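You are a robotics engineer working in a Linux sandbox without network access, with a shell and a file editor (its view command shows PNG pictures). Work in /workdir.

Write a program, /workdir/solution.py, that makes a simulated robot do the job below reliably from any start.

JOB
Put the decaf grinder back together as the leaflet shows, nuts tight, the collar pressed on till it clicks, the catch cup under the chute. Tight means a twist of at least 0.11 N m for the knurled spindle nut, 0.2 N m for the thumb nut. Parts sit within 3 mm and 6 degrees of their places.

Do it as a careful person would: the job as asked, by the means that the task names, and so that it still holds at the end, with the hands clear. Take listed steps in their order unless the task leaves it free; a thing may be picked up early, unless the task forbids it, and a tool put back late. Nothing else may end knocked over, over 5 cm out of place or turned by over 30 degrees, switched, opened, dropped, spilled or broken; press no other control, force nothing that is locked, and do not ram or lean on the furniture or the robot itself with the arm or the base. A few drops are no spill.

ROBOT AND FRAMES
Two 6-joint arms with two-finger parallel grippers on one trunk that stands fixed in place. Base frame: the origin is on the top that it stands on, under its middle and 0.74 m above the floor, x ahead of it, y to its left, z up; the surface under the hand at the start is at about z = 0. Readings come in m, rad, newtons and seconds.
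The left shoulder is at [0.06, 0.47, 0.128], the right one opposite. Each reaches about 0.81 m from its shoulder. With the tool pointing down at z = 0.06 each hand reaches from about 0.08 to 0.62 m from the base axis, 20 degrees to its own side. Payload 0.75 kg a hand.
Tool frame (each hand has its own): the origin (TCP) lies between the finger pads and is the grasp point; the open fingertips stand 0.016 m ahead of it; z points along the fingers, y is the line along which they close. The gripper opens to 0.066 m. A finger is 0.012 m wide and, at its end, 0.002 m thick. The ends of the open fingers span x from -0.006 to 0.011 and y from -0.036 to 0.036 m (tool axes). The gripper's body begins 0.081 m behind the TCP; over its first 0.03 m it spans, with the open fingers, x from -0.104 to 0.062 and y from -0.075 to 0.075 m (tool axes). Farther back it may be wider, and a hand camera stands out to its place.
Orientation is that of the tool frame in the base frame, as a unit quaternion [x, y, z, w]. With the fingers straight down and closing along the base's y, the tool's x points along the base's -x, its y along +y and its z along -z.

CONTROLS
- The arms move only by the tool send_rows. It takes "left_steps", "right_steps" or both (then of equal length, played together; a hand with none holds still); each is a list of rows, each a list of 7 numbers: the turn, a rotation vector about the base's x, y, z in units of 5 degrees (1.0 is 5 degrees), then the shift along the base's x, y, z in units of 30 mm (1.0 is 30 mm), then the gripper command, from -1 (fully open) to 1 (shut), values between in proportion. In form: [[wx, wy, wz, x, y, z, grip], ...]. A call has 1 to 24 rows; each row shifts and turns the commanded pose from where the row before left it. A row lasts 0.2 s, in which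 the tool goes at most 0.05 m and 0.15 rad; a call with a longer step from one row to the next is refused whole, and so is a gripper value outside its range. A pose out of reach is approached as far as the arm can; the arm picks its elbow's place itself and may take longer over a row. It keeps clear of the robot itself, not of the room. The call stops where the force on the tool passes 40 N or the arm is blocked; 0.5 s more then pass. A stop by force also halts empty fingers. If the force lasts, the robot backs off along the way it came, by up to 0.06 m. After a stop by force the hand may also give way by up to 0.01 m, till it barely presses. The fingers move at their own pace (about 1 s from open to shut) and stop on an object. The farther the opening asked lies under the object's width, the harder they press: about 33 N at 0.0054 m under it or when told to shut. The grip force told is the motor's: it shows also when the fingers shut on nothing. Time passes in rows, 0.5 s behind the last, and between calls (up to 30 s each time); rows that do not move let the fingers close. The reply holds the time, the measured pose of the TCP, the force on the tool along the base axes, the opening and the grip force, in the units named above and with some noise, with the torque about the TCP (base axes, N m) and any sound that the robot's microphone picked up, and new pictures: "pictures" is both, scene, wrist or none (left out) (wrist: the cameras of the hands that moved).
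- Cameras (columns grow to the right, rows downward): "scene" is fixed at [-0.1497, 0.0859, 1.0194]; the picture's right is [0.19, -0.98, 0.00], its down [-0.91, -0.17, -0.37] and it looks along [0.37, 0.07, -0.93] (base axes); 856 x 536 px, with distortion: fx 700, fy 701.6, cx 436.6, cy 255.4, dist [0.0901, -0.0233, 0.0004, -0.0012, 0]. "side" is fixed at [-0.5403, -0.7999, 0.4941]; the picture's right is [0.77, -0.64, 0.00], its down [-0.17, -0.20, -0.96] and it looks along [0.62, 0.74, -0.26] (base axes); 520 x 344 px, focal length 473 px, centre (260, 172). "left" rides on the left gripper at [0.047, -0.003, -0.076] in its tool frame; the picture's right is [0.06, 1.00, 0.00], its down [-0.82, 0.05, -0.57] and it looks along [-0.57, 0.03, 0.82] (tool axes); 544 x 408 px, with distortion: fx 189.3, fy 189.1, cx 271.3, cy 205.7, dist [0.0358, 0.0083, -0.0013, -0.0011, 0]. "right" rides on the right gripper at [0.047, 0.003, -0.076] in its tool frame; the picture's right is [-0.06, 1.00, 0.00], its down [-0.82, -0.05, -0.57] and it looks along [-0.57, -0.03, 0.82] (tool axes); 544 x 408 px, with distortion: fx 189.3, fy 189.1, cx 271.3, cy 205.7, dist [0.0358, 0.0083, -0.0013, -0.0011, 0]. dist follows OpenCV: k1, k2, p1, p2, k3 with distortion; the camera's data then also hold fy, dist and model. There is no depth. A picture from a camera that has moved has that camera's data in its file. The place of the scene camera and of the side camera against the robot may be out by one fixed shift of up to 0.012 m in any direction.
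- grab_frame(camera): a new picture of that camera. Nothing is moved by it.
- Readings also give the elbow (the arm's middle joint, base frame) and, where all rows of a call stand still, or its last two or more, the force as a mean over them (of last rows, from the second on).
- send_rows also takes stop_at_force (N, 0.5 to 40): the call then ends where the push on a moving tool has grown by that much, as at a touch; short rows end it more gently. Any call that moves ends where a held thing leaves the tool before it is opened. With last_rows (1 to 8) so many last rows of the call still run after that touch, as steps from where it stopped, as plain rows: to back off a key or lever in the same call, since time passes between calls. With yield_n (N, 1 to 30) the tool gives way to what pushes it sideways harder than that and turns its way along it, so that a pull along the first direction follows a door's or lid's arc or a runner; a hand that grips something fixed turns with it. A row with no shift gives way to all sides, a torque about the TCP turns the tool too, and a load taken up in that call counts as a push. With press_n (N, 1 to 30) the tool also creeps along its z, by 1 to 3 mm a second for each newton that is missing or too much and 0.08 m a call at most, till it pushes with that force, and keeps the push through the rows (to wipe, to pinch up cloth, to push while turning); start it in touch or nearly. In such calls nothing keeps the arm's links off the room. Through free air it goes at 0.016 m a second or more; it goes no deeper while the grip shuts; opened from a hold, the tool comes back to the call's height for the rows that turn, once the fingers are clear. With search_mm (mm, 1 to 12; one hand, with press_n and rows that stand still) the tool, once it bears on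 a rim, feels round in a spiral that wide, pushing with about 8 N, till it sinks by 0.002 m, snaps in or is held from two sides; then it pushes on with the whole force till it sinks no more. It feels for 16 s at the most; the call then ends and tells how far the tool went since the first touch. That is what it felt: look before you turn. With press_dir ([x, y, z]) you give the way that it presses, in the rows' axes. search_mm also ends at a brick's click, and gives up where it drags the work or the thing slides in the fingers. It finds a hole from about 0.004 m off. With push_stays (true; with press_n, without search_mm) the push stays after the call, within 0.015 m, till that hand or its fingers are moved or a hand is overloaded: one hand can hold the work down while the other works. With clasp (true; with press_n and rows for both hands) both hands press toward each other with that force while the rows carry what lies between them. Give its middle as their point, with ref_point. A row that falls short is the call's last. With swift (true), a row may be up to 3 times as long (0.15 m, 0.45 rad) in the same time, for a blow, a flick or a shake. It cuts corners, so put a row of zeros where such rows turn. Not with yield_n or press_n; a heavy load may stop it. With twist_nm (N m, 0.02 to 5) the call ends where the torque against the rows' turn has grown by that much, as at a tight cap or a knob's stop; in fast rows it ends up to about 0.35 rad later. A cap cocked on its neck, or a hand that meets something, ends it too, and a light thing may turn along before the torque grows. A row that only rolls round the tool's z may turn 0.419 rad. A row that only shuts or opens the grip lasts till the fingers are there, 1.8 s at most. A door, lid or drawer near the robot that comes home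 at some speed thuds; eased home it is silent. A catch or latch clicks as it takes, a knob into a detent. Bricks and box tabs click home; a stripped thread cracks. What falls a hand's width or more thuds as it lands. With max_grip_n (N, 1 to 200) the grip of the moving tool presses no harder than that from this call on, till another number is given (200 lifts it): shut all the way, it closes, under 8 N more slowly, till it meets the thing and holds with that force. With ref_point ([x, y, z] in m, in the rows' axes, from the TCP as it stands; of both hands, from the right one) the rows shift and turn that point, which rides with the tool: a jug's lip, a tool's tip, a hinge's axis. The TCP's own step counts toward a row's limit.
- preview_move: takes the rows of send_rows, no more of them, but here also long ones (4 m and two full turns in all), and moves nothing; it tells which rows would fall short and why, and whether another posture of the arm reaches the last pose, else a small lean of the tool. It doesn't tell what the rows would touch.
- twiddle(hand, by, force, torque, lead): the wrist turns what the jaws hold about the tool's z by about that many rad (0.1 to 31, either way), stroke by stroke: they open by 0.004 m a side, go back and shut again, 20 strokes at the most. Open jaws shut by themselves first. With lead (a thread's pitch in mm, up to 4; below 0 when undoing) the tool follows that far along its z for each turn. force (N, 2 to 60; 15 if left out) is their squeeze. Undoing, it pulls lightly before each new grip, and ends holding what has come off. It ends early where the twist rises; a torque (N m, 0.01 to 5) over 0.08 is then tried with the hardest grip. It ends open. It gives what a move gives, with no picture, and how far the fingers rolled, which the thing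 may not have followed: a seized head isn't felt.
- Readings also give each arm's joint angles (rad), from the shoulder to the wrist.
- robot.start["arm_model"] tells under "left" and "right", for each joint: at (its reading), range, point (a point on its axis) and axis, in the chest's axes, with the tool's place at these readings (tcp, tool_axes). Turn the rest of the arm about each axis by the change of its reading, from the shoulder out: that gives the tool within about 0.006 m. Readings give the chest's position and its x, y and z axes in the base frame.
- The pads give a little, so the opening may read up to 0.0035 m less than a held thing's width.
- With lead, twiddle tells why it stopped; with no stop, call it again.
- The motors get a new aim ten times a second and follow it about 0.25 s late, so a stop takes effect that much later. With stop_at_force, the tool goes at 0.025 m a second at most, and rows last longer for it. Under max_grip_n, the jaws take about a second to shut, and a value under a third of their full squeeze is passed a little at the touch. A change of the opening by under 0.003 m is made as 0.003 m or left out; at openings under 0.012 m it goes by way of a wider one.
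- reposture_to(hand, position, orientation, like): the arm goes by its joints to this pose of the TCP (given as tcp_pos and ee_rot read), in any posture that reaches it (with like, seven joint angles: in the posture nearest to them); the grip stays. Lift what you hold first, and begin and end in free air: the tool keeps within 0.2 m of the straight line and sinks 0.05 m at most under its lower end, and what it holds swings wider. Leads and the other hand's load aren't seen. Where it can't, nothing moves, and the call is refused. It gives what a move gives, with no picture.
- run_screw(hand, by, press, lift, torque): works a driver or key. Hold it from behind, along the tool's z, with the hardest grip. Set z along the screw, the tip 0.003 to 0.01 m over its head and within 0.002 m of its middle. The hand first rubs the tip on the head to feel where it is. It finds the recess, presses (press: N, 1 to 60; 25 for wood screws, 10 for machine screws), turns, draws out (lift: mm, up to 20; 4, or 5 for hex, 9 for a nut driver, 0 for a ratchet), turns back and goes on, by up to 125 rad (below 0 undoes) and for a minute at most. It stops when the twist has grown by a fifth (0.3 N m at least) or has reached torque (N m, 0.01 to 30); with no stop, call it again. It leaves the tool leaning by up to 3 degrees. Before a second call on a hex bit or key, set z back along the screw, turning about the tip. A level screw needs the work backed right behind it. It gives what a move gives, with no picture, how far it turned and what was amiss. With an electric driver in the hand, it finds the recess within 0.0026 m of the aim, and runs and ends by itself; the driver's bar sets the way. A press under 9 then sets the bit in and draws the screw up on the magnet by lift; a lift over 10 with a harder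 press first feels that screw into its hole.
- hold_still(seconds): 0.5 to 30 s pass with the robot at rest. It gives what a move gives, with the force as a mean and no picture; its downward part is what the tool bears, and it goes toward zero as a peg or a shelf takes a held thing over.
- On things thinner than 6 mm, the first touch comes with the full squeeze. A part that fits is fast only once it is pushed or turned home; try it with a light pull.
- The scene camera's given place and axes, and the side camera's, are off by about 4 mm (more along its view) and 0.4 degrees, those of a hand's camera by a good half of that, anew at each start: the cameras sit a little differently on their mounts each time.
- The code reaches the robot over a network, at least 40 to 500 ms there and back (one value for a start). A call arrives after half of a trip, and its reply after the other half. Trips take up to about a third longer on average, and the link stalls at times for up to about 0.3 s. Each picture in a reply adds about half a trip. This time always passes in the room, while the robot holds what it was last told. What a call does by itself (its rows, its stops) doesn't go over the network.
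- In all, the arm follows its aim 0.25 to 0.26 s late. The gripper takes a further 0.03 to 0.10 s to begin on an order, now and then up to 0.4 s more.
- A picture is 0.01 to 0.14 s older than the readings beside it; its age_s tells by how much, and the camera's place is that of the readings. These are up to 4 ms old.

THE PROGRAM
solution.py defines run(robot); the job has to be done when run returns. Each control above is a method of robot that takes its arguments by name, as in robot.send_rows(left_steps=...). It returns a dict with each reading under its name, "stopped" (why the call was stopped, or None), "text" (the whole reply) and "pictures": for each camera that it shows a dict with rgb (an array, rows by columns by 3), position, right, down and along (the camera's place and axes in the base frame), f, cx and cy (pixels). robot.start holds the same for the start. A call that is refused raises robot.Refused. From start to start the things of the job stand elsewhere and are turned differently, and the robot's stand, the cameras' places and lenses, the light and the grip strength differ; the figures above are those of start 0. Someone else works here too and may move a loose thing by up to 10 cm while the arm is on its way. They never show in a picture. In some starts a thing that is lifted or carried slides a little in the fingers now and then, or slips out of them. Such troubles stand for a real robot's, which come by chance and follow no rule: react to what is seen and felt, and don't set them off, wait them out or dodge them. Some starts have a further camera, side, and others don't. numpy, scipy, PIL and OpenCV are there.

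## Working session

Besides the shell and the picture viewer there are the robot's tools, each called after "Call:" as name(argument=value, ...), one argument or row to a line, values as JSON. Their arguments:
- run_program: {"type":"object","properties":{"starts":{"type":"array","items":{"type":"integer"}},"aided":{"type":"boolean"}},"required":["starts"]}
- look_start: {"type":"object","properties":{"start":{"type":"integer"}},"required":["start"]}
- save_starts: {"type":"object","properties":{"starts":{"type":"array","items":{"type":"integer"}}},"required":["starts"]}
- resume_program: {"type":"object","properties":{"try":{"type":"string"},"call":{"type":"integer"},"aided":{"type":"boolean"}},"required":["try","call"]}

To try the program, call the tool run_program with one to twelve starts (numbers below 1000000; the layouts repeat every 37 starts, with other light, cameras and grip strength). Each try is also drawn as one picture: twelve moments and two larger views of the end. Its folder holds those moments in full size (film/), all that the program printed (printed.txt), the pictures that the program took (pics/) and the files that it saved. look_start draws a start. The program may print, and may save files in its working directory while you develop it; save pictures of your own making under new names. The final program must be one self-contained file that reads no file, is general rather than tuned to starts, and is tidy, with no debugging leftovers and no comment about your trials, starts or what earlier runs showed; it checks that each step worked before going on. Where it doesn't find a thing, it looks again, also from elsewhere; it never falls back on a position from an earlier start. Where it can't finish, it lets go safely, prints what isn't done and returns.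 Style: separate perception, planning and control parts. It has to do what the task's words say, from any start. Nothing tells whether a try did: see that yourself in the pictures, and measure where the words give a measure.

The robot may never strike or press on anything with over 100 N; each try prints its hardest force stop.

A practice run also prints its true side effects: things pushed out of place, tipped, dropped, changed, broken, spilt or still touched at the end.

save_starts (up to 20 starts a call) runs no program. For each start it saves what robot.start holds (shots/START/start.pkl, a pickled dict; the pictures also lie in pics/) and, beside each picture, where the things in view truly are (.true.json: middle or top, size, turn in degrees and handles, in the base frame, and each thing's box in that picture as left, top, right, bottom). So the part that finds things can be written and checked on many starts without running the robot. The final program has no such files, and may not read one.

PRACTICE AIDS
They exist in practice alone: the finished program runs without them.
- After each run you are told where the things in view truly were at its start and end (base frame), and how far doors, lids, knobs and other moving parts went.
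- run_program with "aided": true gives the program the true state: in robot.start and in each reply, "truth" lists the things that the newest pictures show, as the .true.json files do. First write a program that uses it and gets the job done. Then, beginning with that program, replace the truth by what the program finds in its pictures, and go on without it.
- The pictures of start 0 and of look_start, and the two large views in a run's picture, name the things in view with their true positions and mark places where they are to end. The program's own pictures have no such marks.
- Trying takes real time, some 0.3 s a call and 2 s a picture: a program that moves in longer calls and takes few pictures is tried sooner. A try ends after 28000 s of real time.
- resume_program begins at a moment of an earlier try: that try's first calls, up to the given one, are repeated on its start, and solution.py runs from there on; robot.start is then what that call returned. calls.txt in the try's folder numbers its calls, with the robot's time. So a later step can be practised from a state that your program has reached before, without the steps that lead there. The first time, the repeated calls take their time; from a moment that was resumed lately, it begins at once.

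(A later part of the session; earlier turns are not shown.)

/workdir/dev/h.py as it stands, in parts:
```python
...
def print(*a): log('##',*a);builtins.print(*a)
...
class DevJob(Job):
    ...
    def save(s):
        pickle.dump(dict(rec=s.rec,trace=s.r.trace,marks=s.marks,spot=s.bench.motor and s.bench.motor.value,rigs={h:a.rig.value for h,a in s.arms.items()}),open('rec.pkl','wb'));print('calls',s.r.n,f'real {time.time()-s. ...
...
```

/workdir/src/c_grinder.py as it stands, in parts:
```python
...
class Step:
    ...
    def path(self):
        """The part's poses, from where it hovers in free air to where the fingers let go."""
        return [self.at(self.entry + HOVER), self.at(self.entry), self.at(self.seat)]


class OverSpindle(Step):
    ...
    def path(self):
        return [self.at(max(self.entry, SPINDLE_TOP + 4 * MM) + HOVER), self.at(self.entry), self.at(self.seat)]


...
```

View /workdir/runs/063_start724787/film.png

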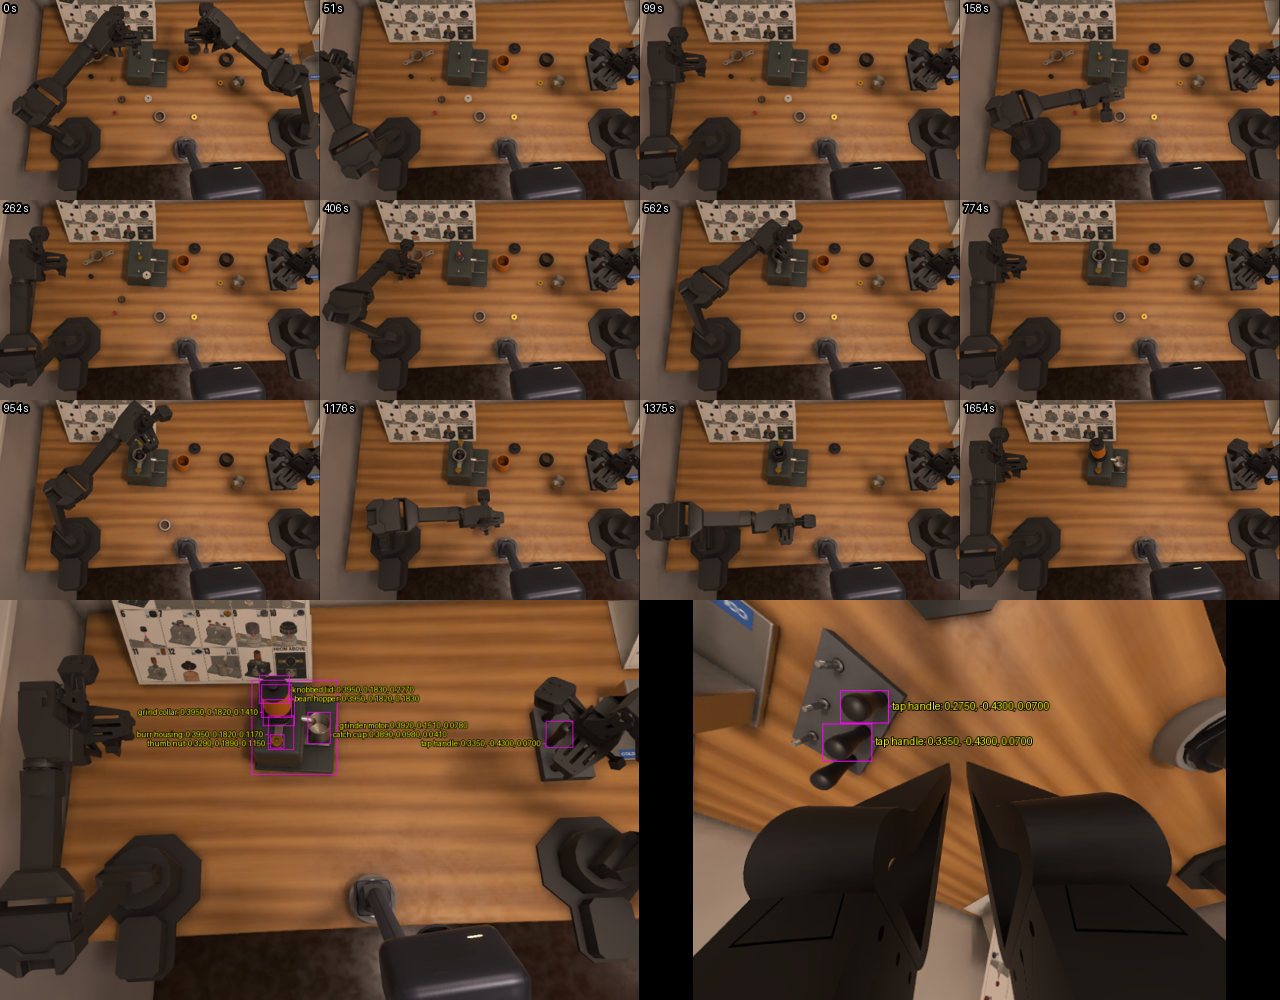

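```bash
cd /workdir && sed -n 2485,2643p solution.py; sed -n 1180,1240p solution.py; sed -n 1670,1715p solution.py; sed -n 305,352p solution.py; sed -n 570,600p solution.py
```

```text
        rest = arm.joints + arm.lag.lead(arm.joints, np.array([0, 1, 1, 0, 0, 0]))
        for force in np.arange(6, 36, 3):
            if "snap" in arm.heard or "click" in arm.heard:
                return
            if arm.push(force * DOWN, rest):
                break
        if not arm.is_held_down():
            raise Mishap(f"the {step.kind.name} has not clicked")

    def slide(self, step, turn):
        """Slides the cup in just above its floor, as far as the hand has room for, and lets it down."""
        load, arm = self.load, self.load.arm
        outside, inside = step.path()[-2] @ turn, step.GLARE @ step.at(step.entry) @ turn
        motor = self.take_aim(step)
        inside = upright(y=min(0.0, self.planner.finger_room(arm, step, load.tool_for(motor @ inside)))) @ inside
        arm.glide(load.tool_for(motor @ lifted(outside, 0.02)), pace=0.4)
        motor = self.take_aim(step)
        arm.sink_to(load.tool_for(motor @ outside), slack=0.001)
        motor = self.take_aim(step)
        arm.glide(load.tool_for(motor @ upright(y=-0.005) @ inside), pace=0.2, learn=False)
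        for _ in range(4):
            arm.step(load.tool_for(motor @ inside), learn=False)
            motor = self.take_aim(step)
            if gap(load.place[:3, 3], (motor @ inside)[:3, 3]) < 0.0012:
                break
        if gap(load.place[:3, 3], (motor @ inside)[:3, 3]) > 0.007:
            raise Mishap(f"the {step.kind.name} does not go between its rails")
        arm.feel((load.place[2, 3] - step.seat + 0.004) * DOWN, stride=0.001, give=0.0015)

    def inspect(self, step):
        """Looks from above at the cup between its rails. Returns the shift that it is seen to need."""
        place = carry(self.bench.motor.pose(), [*step.place, 0])
        for arm, tool in self.planner.peeks(Thing(step.kind, Spot(*place[:2], floor=0.07))):
            self.go(arm, tool)
            self.bench.motor_touched()
            if (shift := self.bench.sight_fitted(arm.view(), step)) is not None:
                return carry(step.GLARE, shift)
        self.bench.lose_fitted(step)
        raise Mishap(f"the {step.kind.name} does not stand between its rails")

    def shove(self, step, shift):
        """Straddles the cup's wall with the fingers, and pushes it by a shift as nearly as the room allows."""
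        arm, way, straddle = self.planner.straddle(step, shift)
        motor, clear = self.bench.motor.pose(), clearing(step.kind)
        cup = Thing(step.kind, Spot(*carry(motor, [*step.place, 0] - shift)[:2], floor=step.seat))

        def tool_at(push, height=0.0):
            place = upright(*cup.spot.value[:2], step.seat + height, heading(motor[:, 0]))
            return place @ pose(shift=push * way) @ straddle

        arm.grip = 1 - 2 * step.SLOT / FULL_OPENING
        self.go(arm, tool_at(-step.PLAY, clear))
        self.sight(arm, cup)
        arm.sink_to(tool_at(-step.PLAY, clear - 0.015), tolerance=0.001, slack=0.003)
        if arm.sink_to(tool_at(-step.PLAY), tolerance=0.001, slack=0.002) < 0.004:
            for push in [*np.arange(-MM, shift @ way - MM / 2, 1.5 * MM), shift @ way]:
                arm.step(tool_at(push), learn=False)
            if (tool_at(shift @ way) - arm.tool)[:3, 3] @ motor[:3, :3] @ way > 0.5 * MM:
                arm.step(tool_at(shift @ way), learn=False)
            arm.step(tool_at(shift @ way - step.PLAY), learn=False)
        arm.glide(lifted(arm.tool, clear), pace=0.3)

    def trim(self, step):
        """Pushes the cup nearer to its place while it is seen to be short of it, or to one side."""
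        shift = self.inspect(step)
        for _ in range(3):
            if np.hypot(shift[0], max(shift[1], 0.0)) < step.NEAR:
                break
            with suppress(Mishap):
                self.shove(step, shift)
            shift = self.inspect(step)
        if np.linalg.norm(shift) > TOLERANCE:
            raise Stuck(f"the {step.kind.name} stays {np.linalg.norm(shift) / MM:.1f} mm off its place")

    def back_out(self, step):
        """Takes the part back to where it hovered."""
        load, hover = self.load, self.bench.motor.pose() @ step.path()[0]
        shift = hover[:3, 3] - load.place[:3, 3]
        if isinstance(step, Sliding):
            load.arm.glide(pose(shift=shift * [1, 1, 0]) @ lifted(load.arm.tool, 0.001), pace=0.25)
        load.arm.glide(lifted(load.arm.tool, max(0.002, shift[2])), pace=0.3)

    def put_in_place(self, step):
        arm, turn = self.load.arm, self.present(step)
        try:
            if isinstance(step, Sliding):
                self.slide(step, turn)
            elif isinstance(step, Screwing):
                self.screw(step, turn)
            elif isinstance(step, Clicking):
                self.press(step, turn)
            else:
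                self.insert(step, turn, step.seat)
        except Mishap:
            if self.load:
                self.back_out(step)
            raise
        self.let_go(arm, step.kind, clearing(step.kind))
        self.bench.add_fitted(step)

    def recover(self, mishap):
        """Empties the hands after a mishap. Tells whether the bench is still as it is known."""
        load = self.load
        if load is None:
            return False
        if not isinstance(mishap, Slipped):
            with suppress(Mishap):
                self.set_down()
                if load.kind.period is None or load.kind is load.kind.part:
                    return True
            with suppress(Slipped):
                if self.load:
                    self.check_hold()
                    self.put_back()
        self.bench.lost[load.kind.part], self.load = load.place[:2, 3], None
        return False

    def fit(self, step):
        known, self.nudges, self.failed = self.tours > 0, cycle(self.NUDGES), []
        for _ in range(self.TRIES):
            try:
                if not known:
                    self.look_round()
                if step not in self.bench.fitted:
                    self.fetch(step)
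                    self.put_in_place(step)
                if isinstance(step, Sliding):
                    self.trim(step)
                return
            except Mishap as mishap:
                print(f"Trying again: {mishap}.")
                known = self.recover(mishap)
        raise Stuck(f"the {step.kind.name} could not be fitted")

    def clear_away(self):
        """Sets down what is still held, and takes both hands away from the work."""
        if self.load:
            self.recover(None)
        for arm in self.arms.values():
            if arm.grip == 1:
                arm.open_to(min(arm.opening + 0.01, FULL_OPENING))
            self.rest(arm)

    def do(self):
        self.rise_and_rest()
        while self.to_do:
            self.fit(self.to_do[0])
            self.to_do.pop(0)


def run(robot):
    job = Job(robot)
    for part in (job.do, job.clear_away):
        try:
            part()
        except (Stuck, Mishap, robot.Refused, np.linalg.LinAlgError) as trouble:
            print(f"Stopped: {trouble}.")
    left = ", ".join(step.kind.name for step in job.to_do)
    print(f"Not in place: {left}." if left else "The grinder is back together.")
        for view, form in product(views, forms(part)):
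            guesses = [Spot(*spot.value[:2], spot.value[2] + turn, 0.004 + 0.2 * form.radius, 0.1, spot.floor)
                       for turn in (np.arange(-span, span, np.pi / 8) if form.period else [0.0])]
            for fit in sorted((self.survey.measure(view, form, guess) for guess in guesses), key=evidence)[-3:]:
                found = spot_of(view, fit)
                fits = [self.survey.measure(each, form, found) for each in views]
                options.append((sum(map(evidence, fits)), np.mean([each.quality for each in fits]), form, found))
        _, quality, form, found = max(options, key=lambda option: option[0], default=(0.0, 0.0, None, None))
        if quality < LIKELY_FIT:
            self.false_leads.append(spot.value)
            return False
        if part is CUP and form.period is None:
            form = part if any(shows_hollow(view, part, found.pose()) for view in views) else fallen(part, np.pi)
        self.things.append(Thing(form if form.angle else part, found, measured=form.angle > 0))
        return True

    def sight_fingers(self, view, opening):
        """Tells the survey how a hand's camera sits over its fingers."""
        screens, view.screens = view.screens, []
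        fit = self.survey.measure(view, Fingers(opening), None)
        view.screens = screens
        if fit.quality > GOOD_FIT:
            self.survey.add(view, None, fit)

    def sight_motor(self, view):
        """Measures the motor. Returns its pose as this view has it, or None."""
        fit = refit(view, self.shape, self.survey.measure(view, self.shape, self.motor))
        if fit.quality < GOOD_FIT or fit.share < 0.15:
            return None
        self.survey.add(view, self.motor, fit)
        return view.camera @ self.survey.measure(view, self.shape, self.motor).place

    def sight_fitted(self, view, step):
        """Seeks the cup along its rails. Returns the shift to its place, in the motor's axes; None if it is unclear."""
        motor = self.sight_motor(view)
        if motor is None:
            return None
        seen = inverse(view.camera) @ motor
        view.screens += [(block, seen) for block in Motor.blocks]
        doubt = np.diag(np.square([0.002, 0.002, 0.002, 0.003, 0.003, 0.0002]))
        places = [seen @ upright(y=-short) @ step.at(step.seat) for short in np.arange(0, 0.035, 0.005)]
        fits = [fit_shape(view, step.kind, place, doubt) for place in places]
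        fit = max(fits, key=lambda each: each.quality * each.share)
        fit = fit_shape(view, step.kind, fit.place, doubt)
        if fit.quality < GOOD_FIT or fit.share < 0.5:
            return None
        return (step.at(step.seat) - inverse(seen) @ fit.place)[:3, 3] * [1, 1, 0]

    def add_fitted(self, step):
        self.fitted.append(step)
        self.shape.cover(step, step.seat)

    def lose_fitted(self, step):
        self.fitted.remove(step)
        del self.shape.covers[step]
        self.lost[step.kind] = carry(self.motor.pose(), [*step.place, 0])[:2]

    def motor_touched(self):
        self.motor = Spot(*self.motor.value, spread=0.002, yaw_spread=0.015)

    def sight_thing(self, view, thing):
                options.append((cost, yaw, arm, tool))
        for cost, yaw, arm, tool in sorted(options, key=lambda option: option[0]):
            if cost < np.inf and all(arm is other and abs(wrapped(yaw - side)) > 1.5 for side, other, _ in peeks):
                peeks.append((yaw, arm, tool))
        return [peek[1:] for peek in peeks[:3]]

    def straddle(self, step, shift):
        """How a cup on the motor is best pushed by a shift, with one finger on either side of its wall.

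        Returns the arm, the way of the push and the tool's pose at the touch, both in the cup's frame.
        """
        kind, options = step.kind, []
        place, wished = self.bench.motor.pose() @ step.at(step.seat), np.arctan2(-shift[0], max(shift[1], 0.0))
        for arm in self.arms.values():
            room = self.room(arm, step)
            for turn, flip, tilt in product(np.arange(-7, 8) / 5, (0, np.pi), np.arange(-4, 5) * 0.15):
                if abs(turn - wished) > 1.0:
                    continue
                way = carry(upright(yaw=turn), [0, 1, 0])
                on_rim = way * (step.SLOT / 2 - kind.radius) + [0, 0, kind.height]
                tool = pointing_down(on_rim, turn + flip, tilt) @ upright(x=-2 * MM, z=2 * MM)
                above = pose(shift=-shift) @ lifted(tool, clearing(kind))
                cost = room.cost([place @ tool, place @ above], step.SLOT, 0.0)
                options.append((cost + 6 * (turn - wished) ** 2 + abs(tilt), arm, way, tool))
        cost, arm, way, tool = min(options, key=lambda option: option[0])
        if cost == np.inf:
            raise Mishap(f"no hand can get at the {kind.name}")
        return arm, way, tool

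    def parkings(self, arm, kind, held, wished=None):
        """Poses on the table to which an arm can bring its part, the best first, and if possible at the wished place.

        A part that stays on its side is best left such that a hand can turn it further.
        """
        rooms = [self.room(each) for each in (arm, self.other(arm))]
        rest = min(forms(kind.part), key=lambda form: abs(form.angle - kind.angle))
        places = ([] if wished is None else [wished]) + self._free_places(rooms[0], kind)[:16]
        options = []
        for (rank, place), turn in product(enumerate(places), self.YAWS[::2 if rest.angle else 1]):
            cost = self.placing(rooms[0], kind, held, parking_path(place), [turn])[0] + 0.25 * rank
            end = place @ upright(yaw=turn)
            if cost < np.inf and rest.angle and rest.period:
                onward = [plan.cost for room in rooms for plan in self._rightings(room, rest, end) if plan.turned]
                cost += min([40, *onward])
            elif place is wished:
                cost -= 10
    """The motor in its own frame: the origin lies under the middle of the plate, and the chute points along -y."""
    plate = np.array([[-94.8, -90.6, 0.0], [94.8, 90.6, 13.4]]) * MM
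    body = np.array([[-87.4, -18.5, 0.0], [87.4, 85.6, 100.0]]) * MM
    plate_rounding, body_rounding = 6.6 * MM, 8.9 * MM
    spindle = np.array([0.0, 31.0, 154.1]) * MM
    stud = np.array([66.0, 31.0, 119.3]) * MM
    spindle_tip, stud_tip = 3.2 * MM, 3.1 * MM
    rail_end = np.array([29.4, -73.0, 19.0]) * MM
    rail_width = 3.65 * MM
    cup_stop = -24.0 * MM
    tint = (-0.35, -0.36, -0.41)
    chute = np.r_[circle(8, 77, 8, (0, -42)), circle(8, 88, 8, (0, -40)), corners((-8, -36, 77), (8, -18, 100))] * MM
    blocks = [Solid(corners(*body), 2 * MM), Solid(chute, 2.5 * MM)]

    def __init__(self):
        self.bare_posts = [self.spindle, self.stud, self.stud * [-1, 1, 1]]
        self.fitted, self.covers = [], {}
        self.solids = [Solid(corners(*self.plate)), Solid(corners(*self.body)), Solid(self.chute)]
        self.solids += [cylinder(4 * MM, post[2] + MM).moved(upright(*post[:2])) for post in self.bare_posts]
        self.solids.append(Solid(corners(self.rail_end * [-1.07, 1, 0], self.rail_end * [1.07, 0, 1])))

    def cover(self, step, height):
        """Notes that a step's part stands on the motor, with its foot at a height."""
        self.bare_posts = [post for post in self.bare_posts
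                           if gap(post, step.place) > 0.01 or post[2] > height + step.kind.height + 0.01]
        self.covers[step] = [solid.moved(step.at(height)) for solid in step.kind.solids]

    def edges(self, eye):
        """The motor's own edges and those of the parts that sit firmly on it, as far as no part hides them."""
        edges = {None: self._own_edges(eye)}
        for step in self.fitted:
            if step.kind in FIRM_KINDS:
                foot = step.at(step.seat)[:3, 3]
                points, tangents = step.kind.edges(eye - foot)
                edges[step] = points + foot, tangents
        for owner, (step, solids) in product(list(edges), self.covers.items()):
            for solid in solids if step is not owner else []:
                edges[owner] = chosen(edges[owner], ~solid.hides(eye, edges[owner][0]))
        return joined(edges.values())

    def _own_edges(self, eye):
        rails = [strip(end, [end[0], self.cup_stop - 3 * MM, end[2]], self.rail_width, 8)
                 for end in (self.rail_end, self.rail_end * [-1, 1, 1])]
        low = joined([box_outline(*self.plate, self.plate_rounding, eye, (0, 1)), *rails])
        edges = [chosen(low, ~np.any([block.hides(eye, low[0]) for block in self.blocks], axis=0))]
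        body = box_outline(*self.body, self.body_rounding, eye, (0, 1, 2))
        behind = body[0] + (body[0] - eye) * ((body[0][:, 2] - self.plate[1, 2]) / (eye[2] - body[0][:, 2]))[:, None]
        edges.append(chosen(body, (np.abs(behind[:, :2]) > self.plate[1, :2] + 4 * MM).any(axis=1)))
        self.start, self.twist, self.lift = start * MM, twist, (3.0 if kind is THUMB_NUT else 1.5) * MM


class Clicking(OverSpindle):
    """A part that is pressed home."""


class Sliding(Step):
    """A cup that slides in along the motor's y, between two rails and nearly up to a stop."""
    RUN = 27 * MM
    # Its bright rim shows mostly by its inner edge, so it looks shifted toward the motor by this much.
    GLARE = upright(y=1.2 * MM)
    # Unless it is this near to its place, it is pushed. The fingers then leave a slot, with play before the wall.
    NEAR, SLOT, PLAY = 1.6 * MM, 9.5 * MM, 2.5 * MM

    def path(self):
        outside = upright(y=-self.RUN) @ self.at(self.entry)
        return [lifted(outside, Motor.body[1, 2]), lifted(outside, Motor.body[1, 2] / 2), outside, self.at(self.entry)]


HOVER, TOLERANCE = 25 * MM, 3 * MM
SPINDLE, SPINDLE_TOP = (0, 31), 155 * MM
STEPS = (Step(BEARING, SPINDLE, 155, 100), Step(SWEEPER, SPINDLE, 155, 108), Step(CONE, SPINDLE, 155, 117),
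         Step(BUSH, SPINDLE, 155, 137), Screwing(SPINDLE_NUT, SPINDLE, 155, 154.4, 146.8, 0.11),
         OverSpindle(HOUSING, SPINDLE, 120, 100),
         Screwing(THUMB_NUT, (-66, 31), 120, 115.5, 108, 0.2), Screwing(THUMB_NUT, (66, 31), 120, 115.5, 108, 0.2),
         OverSpindle(RING, SPINDLE, 134, 114), Clicking(COLLAR, SPINDLE, 140, 126),
         OverSpindle(HOPPER, SPINDLE, 156, 145), Step(LID, SPINDLE, 220, 213), Sliding(CUP, (0, -54.8), 15, 12))


# ======================================================================================================================
```

```bash
cd /workdir && tail -70 runs/063_start724787/calls.txt | cut -c1-220; ls runs/063_start724787/pics | tail -30
```

```text
1080 1526.8 s grab_frame
1081 1527.7 s send_rows
1082 1528.5 s send_rows
1083 1529.2 s reposture_to
1084 1530.2 s send_rows
1085 1532.2 s send_rows
1086 1537.7 s send_rows
1087 1538.7 s send_rows
1088 1543.2 s send_rows
1089 1543.2 s grab_frame
1090 1548.3 s send_rows
1091 1552.3 s send_rows
1092 1552.3 s grab_frame
1093 1554.3 s send_rows
1094 1555.6 s send_rows
1095 1556.6 s send_rows
1096 1558.3 s send_rows
1097 1559.5 s send_rows
1098 1560.5 s send_rows
1099 1561.5 s send_rows
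1100 1562.7 s send_rows
1101 1563.9 s send_rows
1102 1565.0 s send_rows
1103 1567.0 s send_rows
1104 1571.1 s send_rows
1105 1575.6 s send_rows
1106 1575.6 s grab_frame
1107 1580.8 s send_rows
1108 1584.8 s send_rows
1109 1584.8 s grab_frame
1110 1586.5 s send_rows
1111 1587.9 s send_rows
1112 1589.0 s send_rows
1113 1590.2 s send_rows
1114 1591.4 s send_rows
1115 1592.3 s send_rows
1116 1593.3 s send_rows
1117 1594.5 s send_rows
1118 1595.6 s send_rows
1119 1597.4 s send_rows
1120 1598.3 s send_rows
1121 1599.5 s send_rows
1122 1600.5 s send_rows
1123 1601.6 s send_rows
1124 1602.6 s send_rows
1125 1603.8 s send_rows
1126 1605.7 s send_rows
1127 1609.8 s send_rows
1128 1614.3 s send_rows
1129 1614.3 s grab_frame
1130 1619.4 s send_rows
1131 1623.4 s send_rows
1132 1623.5 s grab_frame
1133 1625.4 s send_rows
1134 1626.7 s send_rows
1135 1627.9 s send_rows
1136 1629.7 s send_rows
1137 1631.0 s send_rows
1138 1632.0 s send_rows
1139 1633.0 s send_rows
1140 1633.9 s send_rows
1141 1635.1 s send_rows
1142 1636.2 s send_rows
1143 1637.2 s send_rows
1144 1638.4 s send_rows
1145 1640.4 s send_rows
1146 1644.5 s send_rows
1147 1648.9 s send_rows
1148 1649.0 s grab_frame
1149 1654.0 s send_rows
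899_left.json
899_left.png
901_left.json
901_left.png
912_left.json
912_left.png
914_left.json
914_left.png
928_left.json
928_left.png
935_left.json
935_left.png
937_left.json
937_left.png
945_left.json
945_left.png
947_left.json
947_left.png
956_left.json
956_left.png
959_left.json
959_left.png
973_left.json
973_left.png
989_left.json
989_left.png
992_left.json
992_left.png
998_left.json
998_left.png
```

```bash
cd /workdir && ls runs/063_start724787/pics | grep png | sort -n | tail -12; python3 - <<'E'
from PIL import Image
import glob,os
d='runs/063_start724787/pics/'
fs=sorted(glob.glob(d+'*.png'),key=lambda f:int(os.path.basename(f).split('_')[0]))[-8:]
print(fs)
W=Image.new('RGB',(544*4,408*2))
for i,f in enumerate(fs): W.paste(Image.open(f).convert('RGB').resize((544,408)),(544*(i%4),408*(i//4)))
W.save('/tmp/m724.png')
E
cat dev/mk.sh dev/final.sh; cat dev/r.py; wc -l dev/h.py; sed -n 1,200p dev/h.py
```

```text
1117_right.png
1126_right.png
1128_right.png
1138_right.png
1141_right.png
1151_left.png
1154_right.png
1168_left.png
1171_right.png
1192_left.png
1195_right.png
1211_left.png
['runs/063_start724787/pics/1141_right.png', 'runs/063_start724787/pics/1151_left.png', 'runs/063_start724787/pics/1154_right.png', 'runs/063_start724787/pics/1168_left.png', 'runs/063_start724787/pics/1171_right.png', 'runs/063_start724787/pics/1192_left.png', 'runs/063_start724787/pics/1195_right.png', 'runs/063_start724787/pics/1211_left.png']
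#!/bin/bash
# mk.sh [dev files...] : builds solution.py
cd /workdir; cat src/[a-y]_*.py > solution.py; for f in "$@"; do cat $f >> solution.py; done; python3 -m py_compile solution.py && rm -rf __pycache__
#!/bin/bash
cd /workdir; cat src/[a-z]_*.py | grep -v -E '^\s+self\.last = |\.score = score$' > solution.py; python3 -m py_compile solution.py && rm -rf __pycache__
def run(robot): dev_run(robot)
125 dev/h.py
# ---- dev harness
import pickle,time,traceback,inspect,builtins
np.set_printoptions(precision=2,suppress=True,linewidth=200)
KINDS = (BEARING, SWEEPER, CONE, BUSH, SPINDLE_NUT, HOUSING, THUMB_NUT, RING, COLLAR, HOPPER, LID, CUP)
BYNAME={k.name:k for k in KINDS}
_LOG=None
def log(*a):
    global _LOG
    _LOG=_LOG or open('log.txt','w');builtins.print(*a,file=_LOG,flush=True)
def print(*a): log('##',*a);builtins.print(*a)
class Log:
    def __init__(s,robot,start):
        s.r=robot;s.start=start;s.Refused=robot.Refused;s.truth={};s.n=0;s.trace=[];s.note(start);s.keys=set(start)
    def note(s,r):
        for n in {t['name'] for t in r.get('truth') or []}: s.truth[n]=[dict(t,call=s.n) for t in r['truth'] if t['name']==n]
    def __getattr__(s,k):
        def f(**kw):
            r=getattr(s.r,k)(**kw);s.n+=1;s.note(r);s.last=r
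            s.trace.append((s.n,k,kw,{a:b for a,b in r.items() if a not in('pictures','text','truth')}))
            if k=='preview_move' and 'every row is in reach' not in r['text']: log('   preview:',r['text'][20:120].replace('\n',' '))
            if k in('send_rows','reposture_to'):
                new={a:r[a] for a in set(r)-s.keys if 'mean force' not in a and 'allow' not in a and 'so far' not in a}
                new={a:b for a,b in new.items() if 'torque' not in str(b)}
                if new or r['stopped'] and 'torque' not in r['stopped']: log('   call',s.n,str(new)[:170],r['stopped'])
            return r
        return f
class DevJob(Job):
    def __init__(s,robot,start=None):
        s.r=Log(robot,start or robot.start);super().__init__(s.r);s.rec=[];s.t0=time.time();s.marks={};s.hook();s.now=''
    def hook(s):
        for a in s.arms.values():
            def f(course,a=a,**k):
                q0=a.joints;r=Arm.follow(a,course,**k)
                s.r.trace[-1][3]['lag']=dict(side=a.side,q0=q0,q=a.joints,aim=a.aim,way=a.way.copy(),goal=course[-1],ok=k.get('learn',True) and a.anchored and not r,by=inspect.stack(0)[1].function);return r
            def v(a=a):
                w=Arm.view(a);s.keep(a.side,inspect.stack(0)[1].function,w.posture,a.opening,a.rig.value.copy());return w
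            a.follow=f;a.view=v
    def keep(s,cam,tag,q,opening=None,rig=None):
        p=dict(s.r.last['pictures'][cam]);p['jpg']=cv2.imencode('.jpg',p.pop('rgb'),[cv2.IMWRITE_JPEG_QUALITY,97,cv2.IMWRITE_JPEG_SAMPLING_FACTOR,cv2.IMWRITE_JPEG_SAMPLING_FACTOR_444])[1]
        s.rec.append(dict(tag=tag+' '+(s.load.kind.name if s.load else s.now),hand=cam,pic=p,q=q,opening=opening,truth=dict(s.r.truth),rig=rig,call=s.r.n,tour=s.tours,
            held=s.load and s.load.taken.copy(),motor=s.bench.motor and s.bench.motor.value.copy(),fitted=len(s.bench.fitted)))
    def tru(s,kind,near=None):
        L=s.r.truth.get(kind.name)
        if not L:return ''
        m=s.r.truth['grinder motor'][0];t=min(L,key=lambda t:gap(t['centre'],m['centre'] if near is None else near))
        loc=carry(inverse(upright(*m['centre'][:2],0,np.radians(m['yaw']))),t['centre'])*1000
        return f"TRUE {t['centre'][:2]} local {loc[:2].round(1)} z {t['foot_top_z']} tilt {t['tilt']} yaw {t['yaw']} (age {s.r.n-t['call']})"
    def look_at_load(s,*a):
        v=super().look_at_load(*a);l=s.bench.last
        log(f'  {s.r.n} load q {l[0]:.2f} {l[1]:.2f} px {l[2]:.1f} {(l[3]*1000).round(0)}',s.load.arm.opening,'SLID' if s.load.slid else '',s.tru(s.load.kind,s.load.place[:3,3]) if l[2]>2 else '');return v
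    def motor_near(s,view,step):
        b=s.bench.motor.pose();m=super().motor_near(view,step);l=s.bench.last
        log(f'  {s.r.n} motor q {l[0]:.2f} share {l[1]:.2f} moved {(twist_between(b@step.at(step.entry),m@step.at(step.entry))[2:]*1000).round(1)}');return m
    def lower(s,step,goal):
        r=super().lower(step,goal);log(f'  {s.r.n} lower {r} foot {s.load.place[2,3]*1000:.1f} goal {goal*1000:.1f} F {s.load.arm.force}');return r
    def pick(s,plan,thing):
        log(f'  {s.r.n} plan',plan.arm.side,f'cost {plan.cost:.1f} yaw {plan.yaw:.2f} tilt {plan.tilt} lift {plan.lift} skew {plan.skew}',None if plan.relay is None else plan.relay[:2,3],f'TURN {plan.kind.angle:.2f}->{(plan.turned[0] if plan.turned else plan.kind).angle:.2f}' if plan.kind.angle else '','at',thing.spot.value*1000,[t['centre'] for t in s.r.truth.get(thing.kind.name,[])]);super().pick(plan,thing)
    def sight(s,arm,thing):
        try: super().sight(arm,thing)
        finally:
            if s.bench.last<.55: log(f'  {s.r.n} sight q {s.bench.last:.2f}',thing.spot.value*1000,[t['centre'] for t in s.r.truth.get(thing.kind.name,[])])
    def close_on(s,plan,thing):
        r=super().close_on(plan,thing)
        if not r: log(f'  {s.r.n} close_on failed')
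        return r
    def recover(s,m):
        r=super().recover(m)
        if isinstance(m,Slipped):
            s.r.grab_frame(camera='scene');s.keep('scene','slip',None);log('   SLIP',s.r.truth.get(s.now))
        return r
    def look_round(s):
        super().look_round();s.r.grab_frame(camera='scene');s.keep('scene','after',None)
        log(f'  {s.r.n} stock',' '.join(f"{t.kind.name.split()[-1][:4]} {getattr(t,'score',0):.2f}"+(f"/{min(gap(t.spot.value,u['centre']) for u in s.r.truth[t.kind.name])*1000:.0f}" if t.kind.name in s.r.truth else '') for t in s.bench.things),len(s.bench.things),'of',13-len(s.bench.fitted))
        for k in KINDS:
            for t in s.r.truth.get(k.name,[]):
                if t['tilt']>8: log('   TIPPED',t)
    def examine(s,thing):
        part,spot=thing.kind.part,thing.spot;n=len(s.rec);r=super().examine(thing);L=s.r.truth.get(part.name,[]);t=min(L,key=lambda t:gap(t['centre'],spot.value)) if L else None;seen=[]
        for e,q,f,sp in s.bench.last:
            key=(round(np.degrees(f.angle)),round(np.degrees(sp.value[2])/30) if f.period else 0)
            if key not in [k for k,_ in seen]: seen.append((key,f'{key[0]}@{np.degrees(sp.value[2]):.0f}:{e:.0f}/{q:.2f}'))
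        for x in s.rec[n:]: x['lead']=(part.name,spot.value.copy(),spot.floor,s.r.n)
        log(f'  {s.r.n} examine {part.name} {r} views {len(s.rec)-n}',*[x for _,x in seen[:4]],'TRUE',t and (t['tilt'],t['yaw'],round(gap(t['centre'],(s.bench.things[-1].spot if r else spot).value)*1000),s.r.n-t['call']));return r
    def inspect(s,step):
        n=len(s.rec);r=super().inspect(step);s.r.grab_frame(camera='scene')
        log(f'  {s.r.n} inspect views {len(s.rec)-n}',s.rec[-1]['hand'],np.array(s.bench.last),'says',(step.place-r[:2])*1000,s.tru(step.kind));return r
    def put_in_place(s,step):
        super().put_in_place(step);log(f'  {s.r.n} fitted',s.tru(step.kind,carry(s.bench.motor.pose(),[*step.place,0])))
    def fit(s,step):
        s.now=step.kind.name;log(f'== {step.kind.name} call {s.r.n} real {time.time()-s.t0:.0f}s');s.mark(STEPS.index(step));super().fit(step)
    def mark(s,i):
        if s.tours: s.marks[i]=(s.r.n,pickle.dumps(dict(rigs={h:a.rig.value for h,a in s.arms.items()},lag={h:(a.lag.state,a.lag.doubt) for h,a in s.arms.items()},motor=s.bench.motor.value,leaflet=s.bench.leaflet,clutter=[c.points for c in s.bench.clutter],
            things=[(t.kind.name,t.spot.value) for t in s.bench.things],grip={h:a.grip for h,a in s.arms.items()})))
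    def restore(s,O,i):
        for h,a in s.arms.items():
            a.rig.value=O['rigs'][h].copy();a.lag.state,a.lag.doubt=O['lag'][h];a.grip=O['grip'][h];a.rig.guess=a.rig.value.copy();a.rig.spread=a.rig.spread*.05
        b=s.bench;b.motor=Spot(*O['motor'],.001,.005);b.leaflet=O['leaflet'];b.things=[Thing(BYNAME[n],Spot(*v)) for n,v in O['things']];b.clutter=[Solid(c) for c in O['clutter']];s.tours=1
        for st in STEPS[:i]: b.add_fitted(st)
        s.r.keys|=set(s.r.start)
    def save(s):
        pickle.dump(dict(rec=s.rec,trace=s.r.trace,marks=s.marks,spot=s.bench.motor and s.bench.motor.value,rigs={h:a.rig.value for h,a in s.arms.items()}),open('rec.pkl','wb'));print('calls',s.r.n,f'real {time.time()-s.t0:.0f}s')
def _wrap(name,fmt):
    old=getattr(NutRunner,name)
    def f(s,*a,**k):
        t=time.time();r=old(s,*a,**k);log(f'   {s.arm.robot.n} {name}',fmt(s,r),f'{time.time()-t:.0f}s');return r
    setattr(NutRunner,name,f)
_wrap('stroke',lambda s,r:f'{s.turned:.1f} twist {s.arm.twist:.2f} {r}')
_wrap('wring',lambda s,r:f'{np.array(s.last)} {s.arm.opening}')
_wrap('engage',lambda s,r:f'{r} rise {1000*(s.arm.robot.trace[-2][3]["left_tcp_pos"][2]-s.arm.robot.trace[-3][3]["left_tcp_pos"][2]):.1f} turned {s.turned:.1f} arc {np.array(s.arc)}')
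def dev_run(robot,cls=DevJob,old=None,i=0,steps=None):
    st=None
    if old:
        O=pickle.loads(pickle.load(open(f'/workdir/runs/{old}/rec.pkl','rb'))['marks'][i][1])
        st=robot.send_rows(left_steps=[[0]*6+[O['grip']['left']]],right_steps=[[0]*6+[O['grip']['right']]],pictures='both')
    j=cls(robot,st)
    def work():
        if old:
            j.restore(O,i)
            for step in STEPS[i:steps]: j.fit(step)
        else: j.do()
    for part in (work,j.clear_away):
        try: part()
        except (Stuck,Mishap) as e: print('Stopped:',e)
        except Exception: log(traceback.format_exc());print(traceback.format_exc()[-300:])
    print('fitted',len(j.bench.fitted));j.save()
```

View /tmp/m724.png

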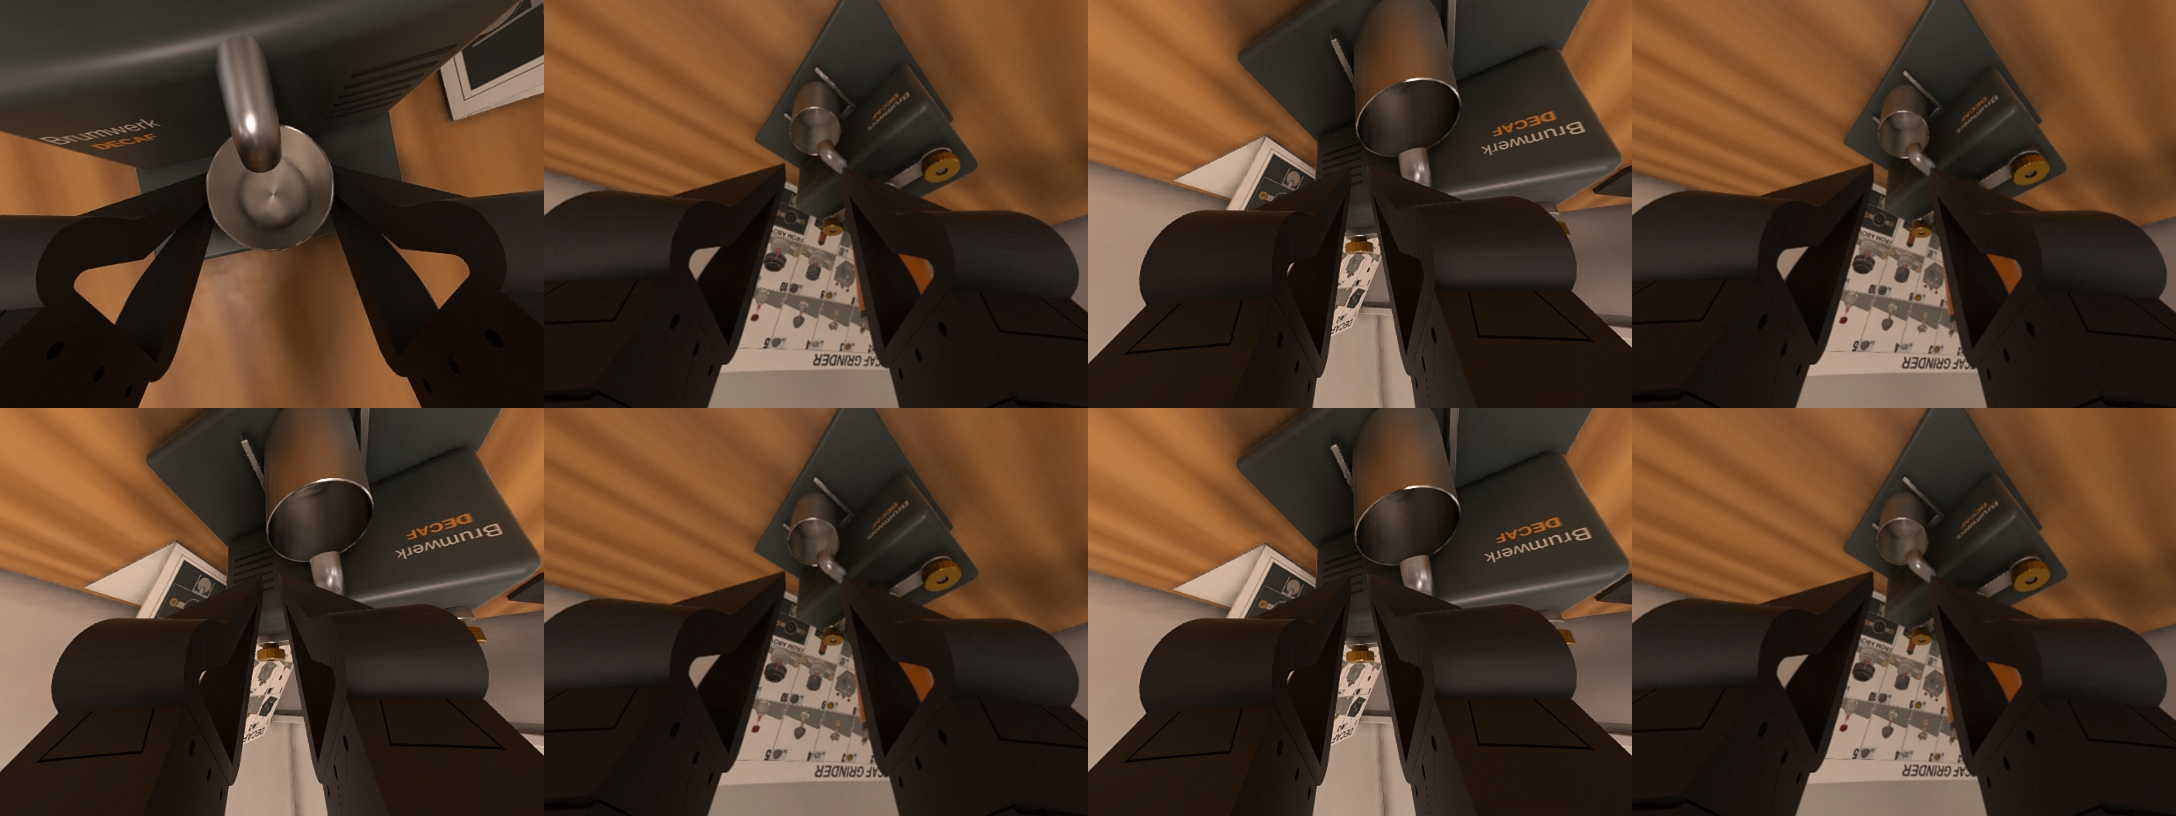

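```bash
cd /workdir && sed -n '/^class Job/,/def fetch/p' src/p_job.py | head -210; ls dev; cat /tmp/ed.py
```

```text
class Job(Hands):
    """Goes through the leaflet's steps."""
    NUDGES = [*circle(1.1 * MM, count=6)[[0, 3, 1, 4, 2, 5], :2],
              *circle(2.2 * MM, count=8)[[0, 4, 2, 6, 1, 5, 3, 7], :2]]
    TRIES = 9

    def __init__(self, robot):
        super().__init__(robot)
        self.to_do, self.nudges = list(STEPS), None

    def motor_near(self, view, step):
        """The motor's upright pose, such that the step's place is where this view has it."""
        self.bench.motor_touched()
        seen = self.bench.sight_motor(view)
        if seen is None:
            return self.bench.motor.pose()
        entry = step.at(step.entry)
        return upright(*carry(seen, entry[:3, 3]), heading(seen[:, 0])) @ inverse(entry)

    def take_aim(self, step):
        """Measures the part in the fingers and the motor in one picture. Returns the motor's pose."""
        view = self.look_at_load()
        if self.load.slid:
            raise Mishap(f"the {step.kind.name} has slid in the fingers")
        return self.motor_near(view, step)

    def present(self, step):
        """Holds the part over its place. Returns the turn about its own axis with which it is to go there."""
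        load = self.load
        cost, yaw = self.planner.fitting(self.planner.room(load.arm), step, load.held, load.tilt)
        if cost == np.inf:
            raise Mishap(f"the {step.kind.name} cannot be fitted as it is held")
        self.go(load.arm, load.tool_for(self.bench.motor.pose() @ step.path()[0] @ upright(yaw=yaw)))
        return upright(yaw=yaw)

    def lower(self, step, goal):
        """Lets the part down from its entry till it rests. Tells whether its foot has come to the height goal."""
        load, arm = self.load, self.load.arm

        def down_to(height):
            return (load.place[2, 3] - height) * DOWN

        free = arm.feel(down_to(max(step.entry - 0.008, goal - 0.006)))
        if free and step.entry - goal > 0.02:
            arm.glide(pose(shift=down_to(goal + 0.006)) @ arm.tool, pace=0.25, learn=False)
        if free:
            arm.feel(down_to(goal - 0.008))
        self.look_at_load(SURE_FIT)
        if load.slid and (load.place[2, 2] < np.cos(0.1) or load.place[2, 3] > goal + 0.003):
            raise Mishap(f"the {step.kind.name} has slid in the fingers")
        return load.place[2, 3] < goal + min(0.0045, 0.0018 + 0.17 * (step.entry - goal))

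    def insert(self, step, turn, goal, takes=None):
        """Puts the part down to the height goal, and tries beside its place where it meets a rim.

        takes: a further test of each try, as a function of the motor's pose.
        """
        load, arm = self.load, self.load.arm
        motor = self.take_aim(step)
        for number, nudge in enumerate([(0, 0), (0, 0), *islice(self.nudges, 6)]):
            def tool_at(height):
                return load.tool_for(motor @ upright(*nudge) @ step.at(height) @ turn)

            arm.glide(tool_at(step.entry + 0.009), pace=0.3)
            if number < 2 or number % 3 == 0:
                motor = self.take_aim(step)
            arm.sink_to(tool_at(step.entry + 0.003))
            if self.lower(step, goal) and (takes is None or takes(motor)):
                return
            arm.glide(lifted(arm.tool, max(0.002, step.entry + 0.007 - load.place[2, 3])), pace=0.25)
        raise Mishap(f"the {step.kind.name} does not go into its place")

    def screw(self, step, turn):
        arm = self.load.arm
        room, lean = self.planner.room(arm), self.planner.lean(arm, step)

        def locate(height):
            self.bench.shape.cover(step, height)
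            return self.motor_near(arm.view(), step)

        def takes(motor):
            engaged.append(runner.engage(motor, last_yaw))
            if engaged == [False, False]:
                self.load.kind = fallen(step.kind, np.pi)
                raise Mishap(f"the thread does not take the {step.kind.name} this way up")
            return engaged[-1]

        runner = NutRunner(arm, step, lean, self.planner.arc(room, step, 0.0, lean), locate)
        last_yaw, engaged = self.planner.arc(room, step, self.load.tilt)[1], []
        self.insert(step, turn, step.start, takes)
        self.load = None
        self.run_down(runner)

    def return_to(self, runner):
        """Finds the motor anew, and brings the hand back over a nut that it has begun."""
        arm, step = runner.arm, runner.step
        arm.anchor()
        arm.open_to(release_width(step.kind))
        if arm.tool[2, 3] < 0.2:
            arm.glide(lifted(arm.tool, 0.04), pace=0.3)
        self.find_motor()
        self.tour(arm.side)
        runner.motor, runner.lean = self.bench.motor.pose(), self.planner.lean(arm, step)
        runner.arc = self.planner.arc(self.planner.room(arm), step, 0.0, runner.lean)
        arm.open_to(release_width(step.kind))
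        self.go(arm, lifted(runner.grasp(runner.arc[0]), HOVER))

    def run_down(self, runner):
        """Runs a nut down till it is tight, and comes back to it where the hand loses it."""
        for tries in range(4):
            try:
                if tries:
                    self.return_to(runner)
                runner.run()
                return
            except Mishap as mishap:
                print(f"Trying again: {mishap}.")
        raise Stuck(f"the {runner.step.kind.name} could not be run down")

    def press(self, step, turn):
        """Sets the part on, and presses it ever harder till it clicks."""
        arm = self.load.arm
        arm.heard = ""
        self.insert(step, turn, step.seat + 0.003)
        arm.anchor()
        rest = arm.joints + arm.lag.lead(arm.joints, np.array([0, 1, 1, 0, 0, 0]))
        for force in np.arange(6, 36, 3):
            if "snap" in arm.heard or "click" in arm.heard:
                return
            if arm.push(force * DOWN, rest):
                break
        if not arm.is_held_down():
            raise Mishap(f"the {step.kind.name} has not clicked")

    def slide(self, step, turn):
        """Slides the cup in just above its floor, as far as the hand has room for, and lets it down."""
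        load, arm = self.load, self.load.arm
        outside, inside = step.path()[-2] @ turn, step.GLARE @ step.at(step.entry) @ turn
        motor = self.take_aim(step)
        inside = upright(y=min(0.0, self.planner.finger_room(arm, step, load.tool_for(motor @ inside)))) @ inside
        arm.glide(load.tool_for(motor @ lifted(outside, 0.02)), pace=0.4)
        motor = self.take_aim(step)
        arm.sink_to(load.tool_for(motor @ outside), slack=0.001)
        motor = self.take_aim(step)
        arm.glide(load.tool_for(motor @ upright(y=-0.005) @ inside), pace=0.2, learn=False)
        for _ in range(4):
            arm.step(load.tool_for(motor @ inside), learn=False)
            motor = self.take_aim(step)
            if gap(load.place[:3, 3], (motor @ inside)[:3, 3]) < 0.0012:
                break
        if gap(load.place[:3, 3], (motor @ inside)[:3, 3]) > 0.007:
            raise Mishap(f"the {step.kind.name} does not go between its rails")
        arm.feel((load.place[2, 3] - step.seat + 0.004) * DOWN, stride=0.001, give=0.0015)

    def inspect(self, step):
        """Looks from above at the cup between its rails. Returns the shift that it is seen to need."""
        place = carry(self.bench.motor.pose(), [*step.place, 0])
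        for arm, tool in self.planner.peeks(Thing(step.kind, Spot(*place[:2], floor=0.07))):
            self.go(arm, tool)
            self.bench.motor_touched()
            if (shift := self.bench.sight_fitted(arm.view(), step)) is not None:
                return carry(step.GLARE, shift)
        self.bench.lose_fitted(step)
        raise Mishap(f"the {step.kind.name} does not stand between its rails")

    def shove(self, step, shift):
        """Straddles the cup's wall with the fingers, and pushes it by a shift as nearly as the room allows."""
        arm, way, straddle = self.planner.straddle(step, shift)
        motor, clear = self.bench.motor.pose(), clearing(step.kind)
        cup = Thing(step.kind, Spot(*carry(motor, [*step.place, 0] - shift)[:2], floor=step.seat))

        def tool_at(push, height=0.0):
            place = upright(*cup.spot.value[:2], step.seat + height, heading(motor[:, 0]))
            return place @ pose(shift=push * way) @ straddle

        arm.grip = 1 - 2 * step.SLOT / FULL_OPENING
        self.go(arm, tool_at(-step.PLAY, clear))
        self.sight(arm, cup)
        arm.sink_to(tool_at(-step.PLAY, clear - 0.015), tolerance=0.001, slack=0.003)
        if arm.sink_to(tool_at(-step.PLAY), tolerance=0.001, slack=0.002) < 0.004:
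            for push in [*np.arange(-MM, shift @ way - MM / 2, 1.5 * MM), shift @ way]:
                arm.step(tool_at(push), learn=False)
            if (tool_at(shift @ way) - arm.tool)[:3, 3] @ motor[:3, :3] @ way > 0.5 * MM:
                arm.step(tool_at(shift @ way), learn=False)
            arm.step(tool_at(shift @ way - step.PLAY), learn=False)
        arm.glide(lifted(arm.tool, clear), pace=0.3)

    def trim(self, step):
        """Pushes the cup nearer to its place while it is seen to be short of it, or to one side."""
        shift = self.inspect(step)
        for _ in range(3):
            if np.hypot(shift[0], max(shift[1], 0.0)) < step.NEAR:
                break
            with suppress(Mishap):
                self.shove(step, shift)
            shift = self.inspect(step)
        if np.linalg.norm(shift) > TOLERANCE:
            raise Stuck(f"the {step.kind.name} stays {np.linalg.norm(shift) / MM:.1f} mm off its place")

    def back_out(self, step):
        """Takes the part back to where it hovered."""
        load, hover = self.load, self.bench.motor.pose() @ step.path()[0]
        shift = hover[:3, 3] - load.place[:3, 3]
        if isinstance(step, Sliding):
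            load.arm.glide(pose(shift=shift * [1, 1, 0]) @ lifted(load.arm.tool, 0.001), pace=0.25)
        load.arm.glide(lifted(load.arm.tool, max(0.002, shift[2])), pace=0.3)

    def put_in_place(self, step):
        arm, turn = self.load.arm, self.present(step)
        try:
a1.py
a2.py
a3.py
a4.py
a5.py
a6.py
a7.py
a8.py
b1.py
b2.py
b3.py
ba.py
c1.py
c2.py
c3.py
c4.py
c5.py
c6.py
c7.py
c8.py
c9.py
d1.py
d2.py
d3.py
d4.py
d5.py
d6.py
d7.py
dlib.py
e1.py
e2.py
e3.py
e4.py
e5.py
e_flip.py
e_go.py
e_pole.py
e_res.py
e_self.py
e_top.py
e_up.py
f1.py
f2.py
f3.py
f4.py
f5.py
f6.py
final.sh
g1.py
g2.py
g3.py
g4.py
g5.py
g6.py
g7.py
g8.py
g9.py
geo.py
h.py
judge.py
k1.py
k2.py
k3.py
k4.py
k5.py
k6.py
k7.py
k8.py
kin.py
l1.py
lib.py
mk.sh
mont.py
old.py
p1.py
p2.py
p3.py
p4.py
p5.py
q1.py
r.py
s1.py
s2.py
s3.py
s4.py
s5.py
s6.py
s7.py
s8.py
s9.py
sba.py
show.py
st.py
starts.txt
t1.py
t10.py
t11.py
t12.py
t13.py
t14.py
t15.py
t16.py
t17.py
t18.out
t18.py
t19.py
t2.py
t3.py
t4.py
t5.py
t6.py
t7.py
t8.py
t9.py
tr.py
tr2.py
v
which.txt
x0.py
x1.py
x2.py
x3.py
x4.py
x5.py
x6.py
x7.py
x8.py
x9.py
x_cup.py
x_drag.py
x_far.py
x_nut.py
x_peek.py
x_shove.py
xlib.py
def sub(f,a,b):
    p='/workdir/src/'+f+'.py';s=open(p).read();assert s.count(a)==1,(f,s.count(a),a[:60]);open(p,'w').write(s.replace(a,b))
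```

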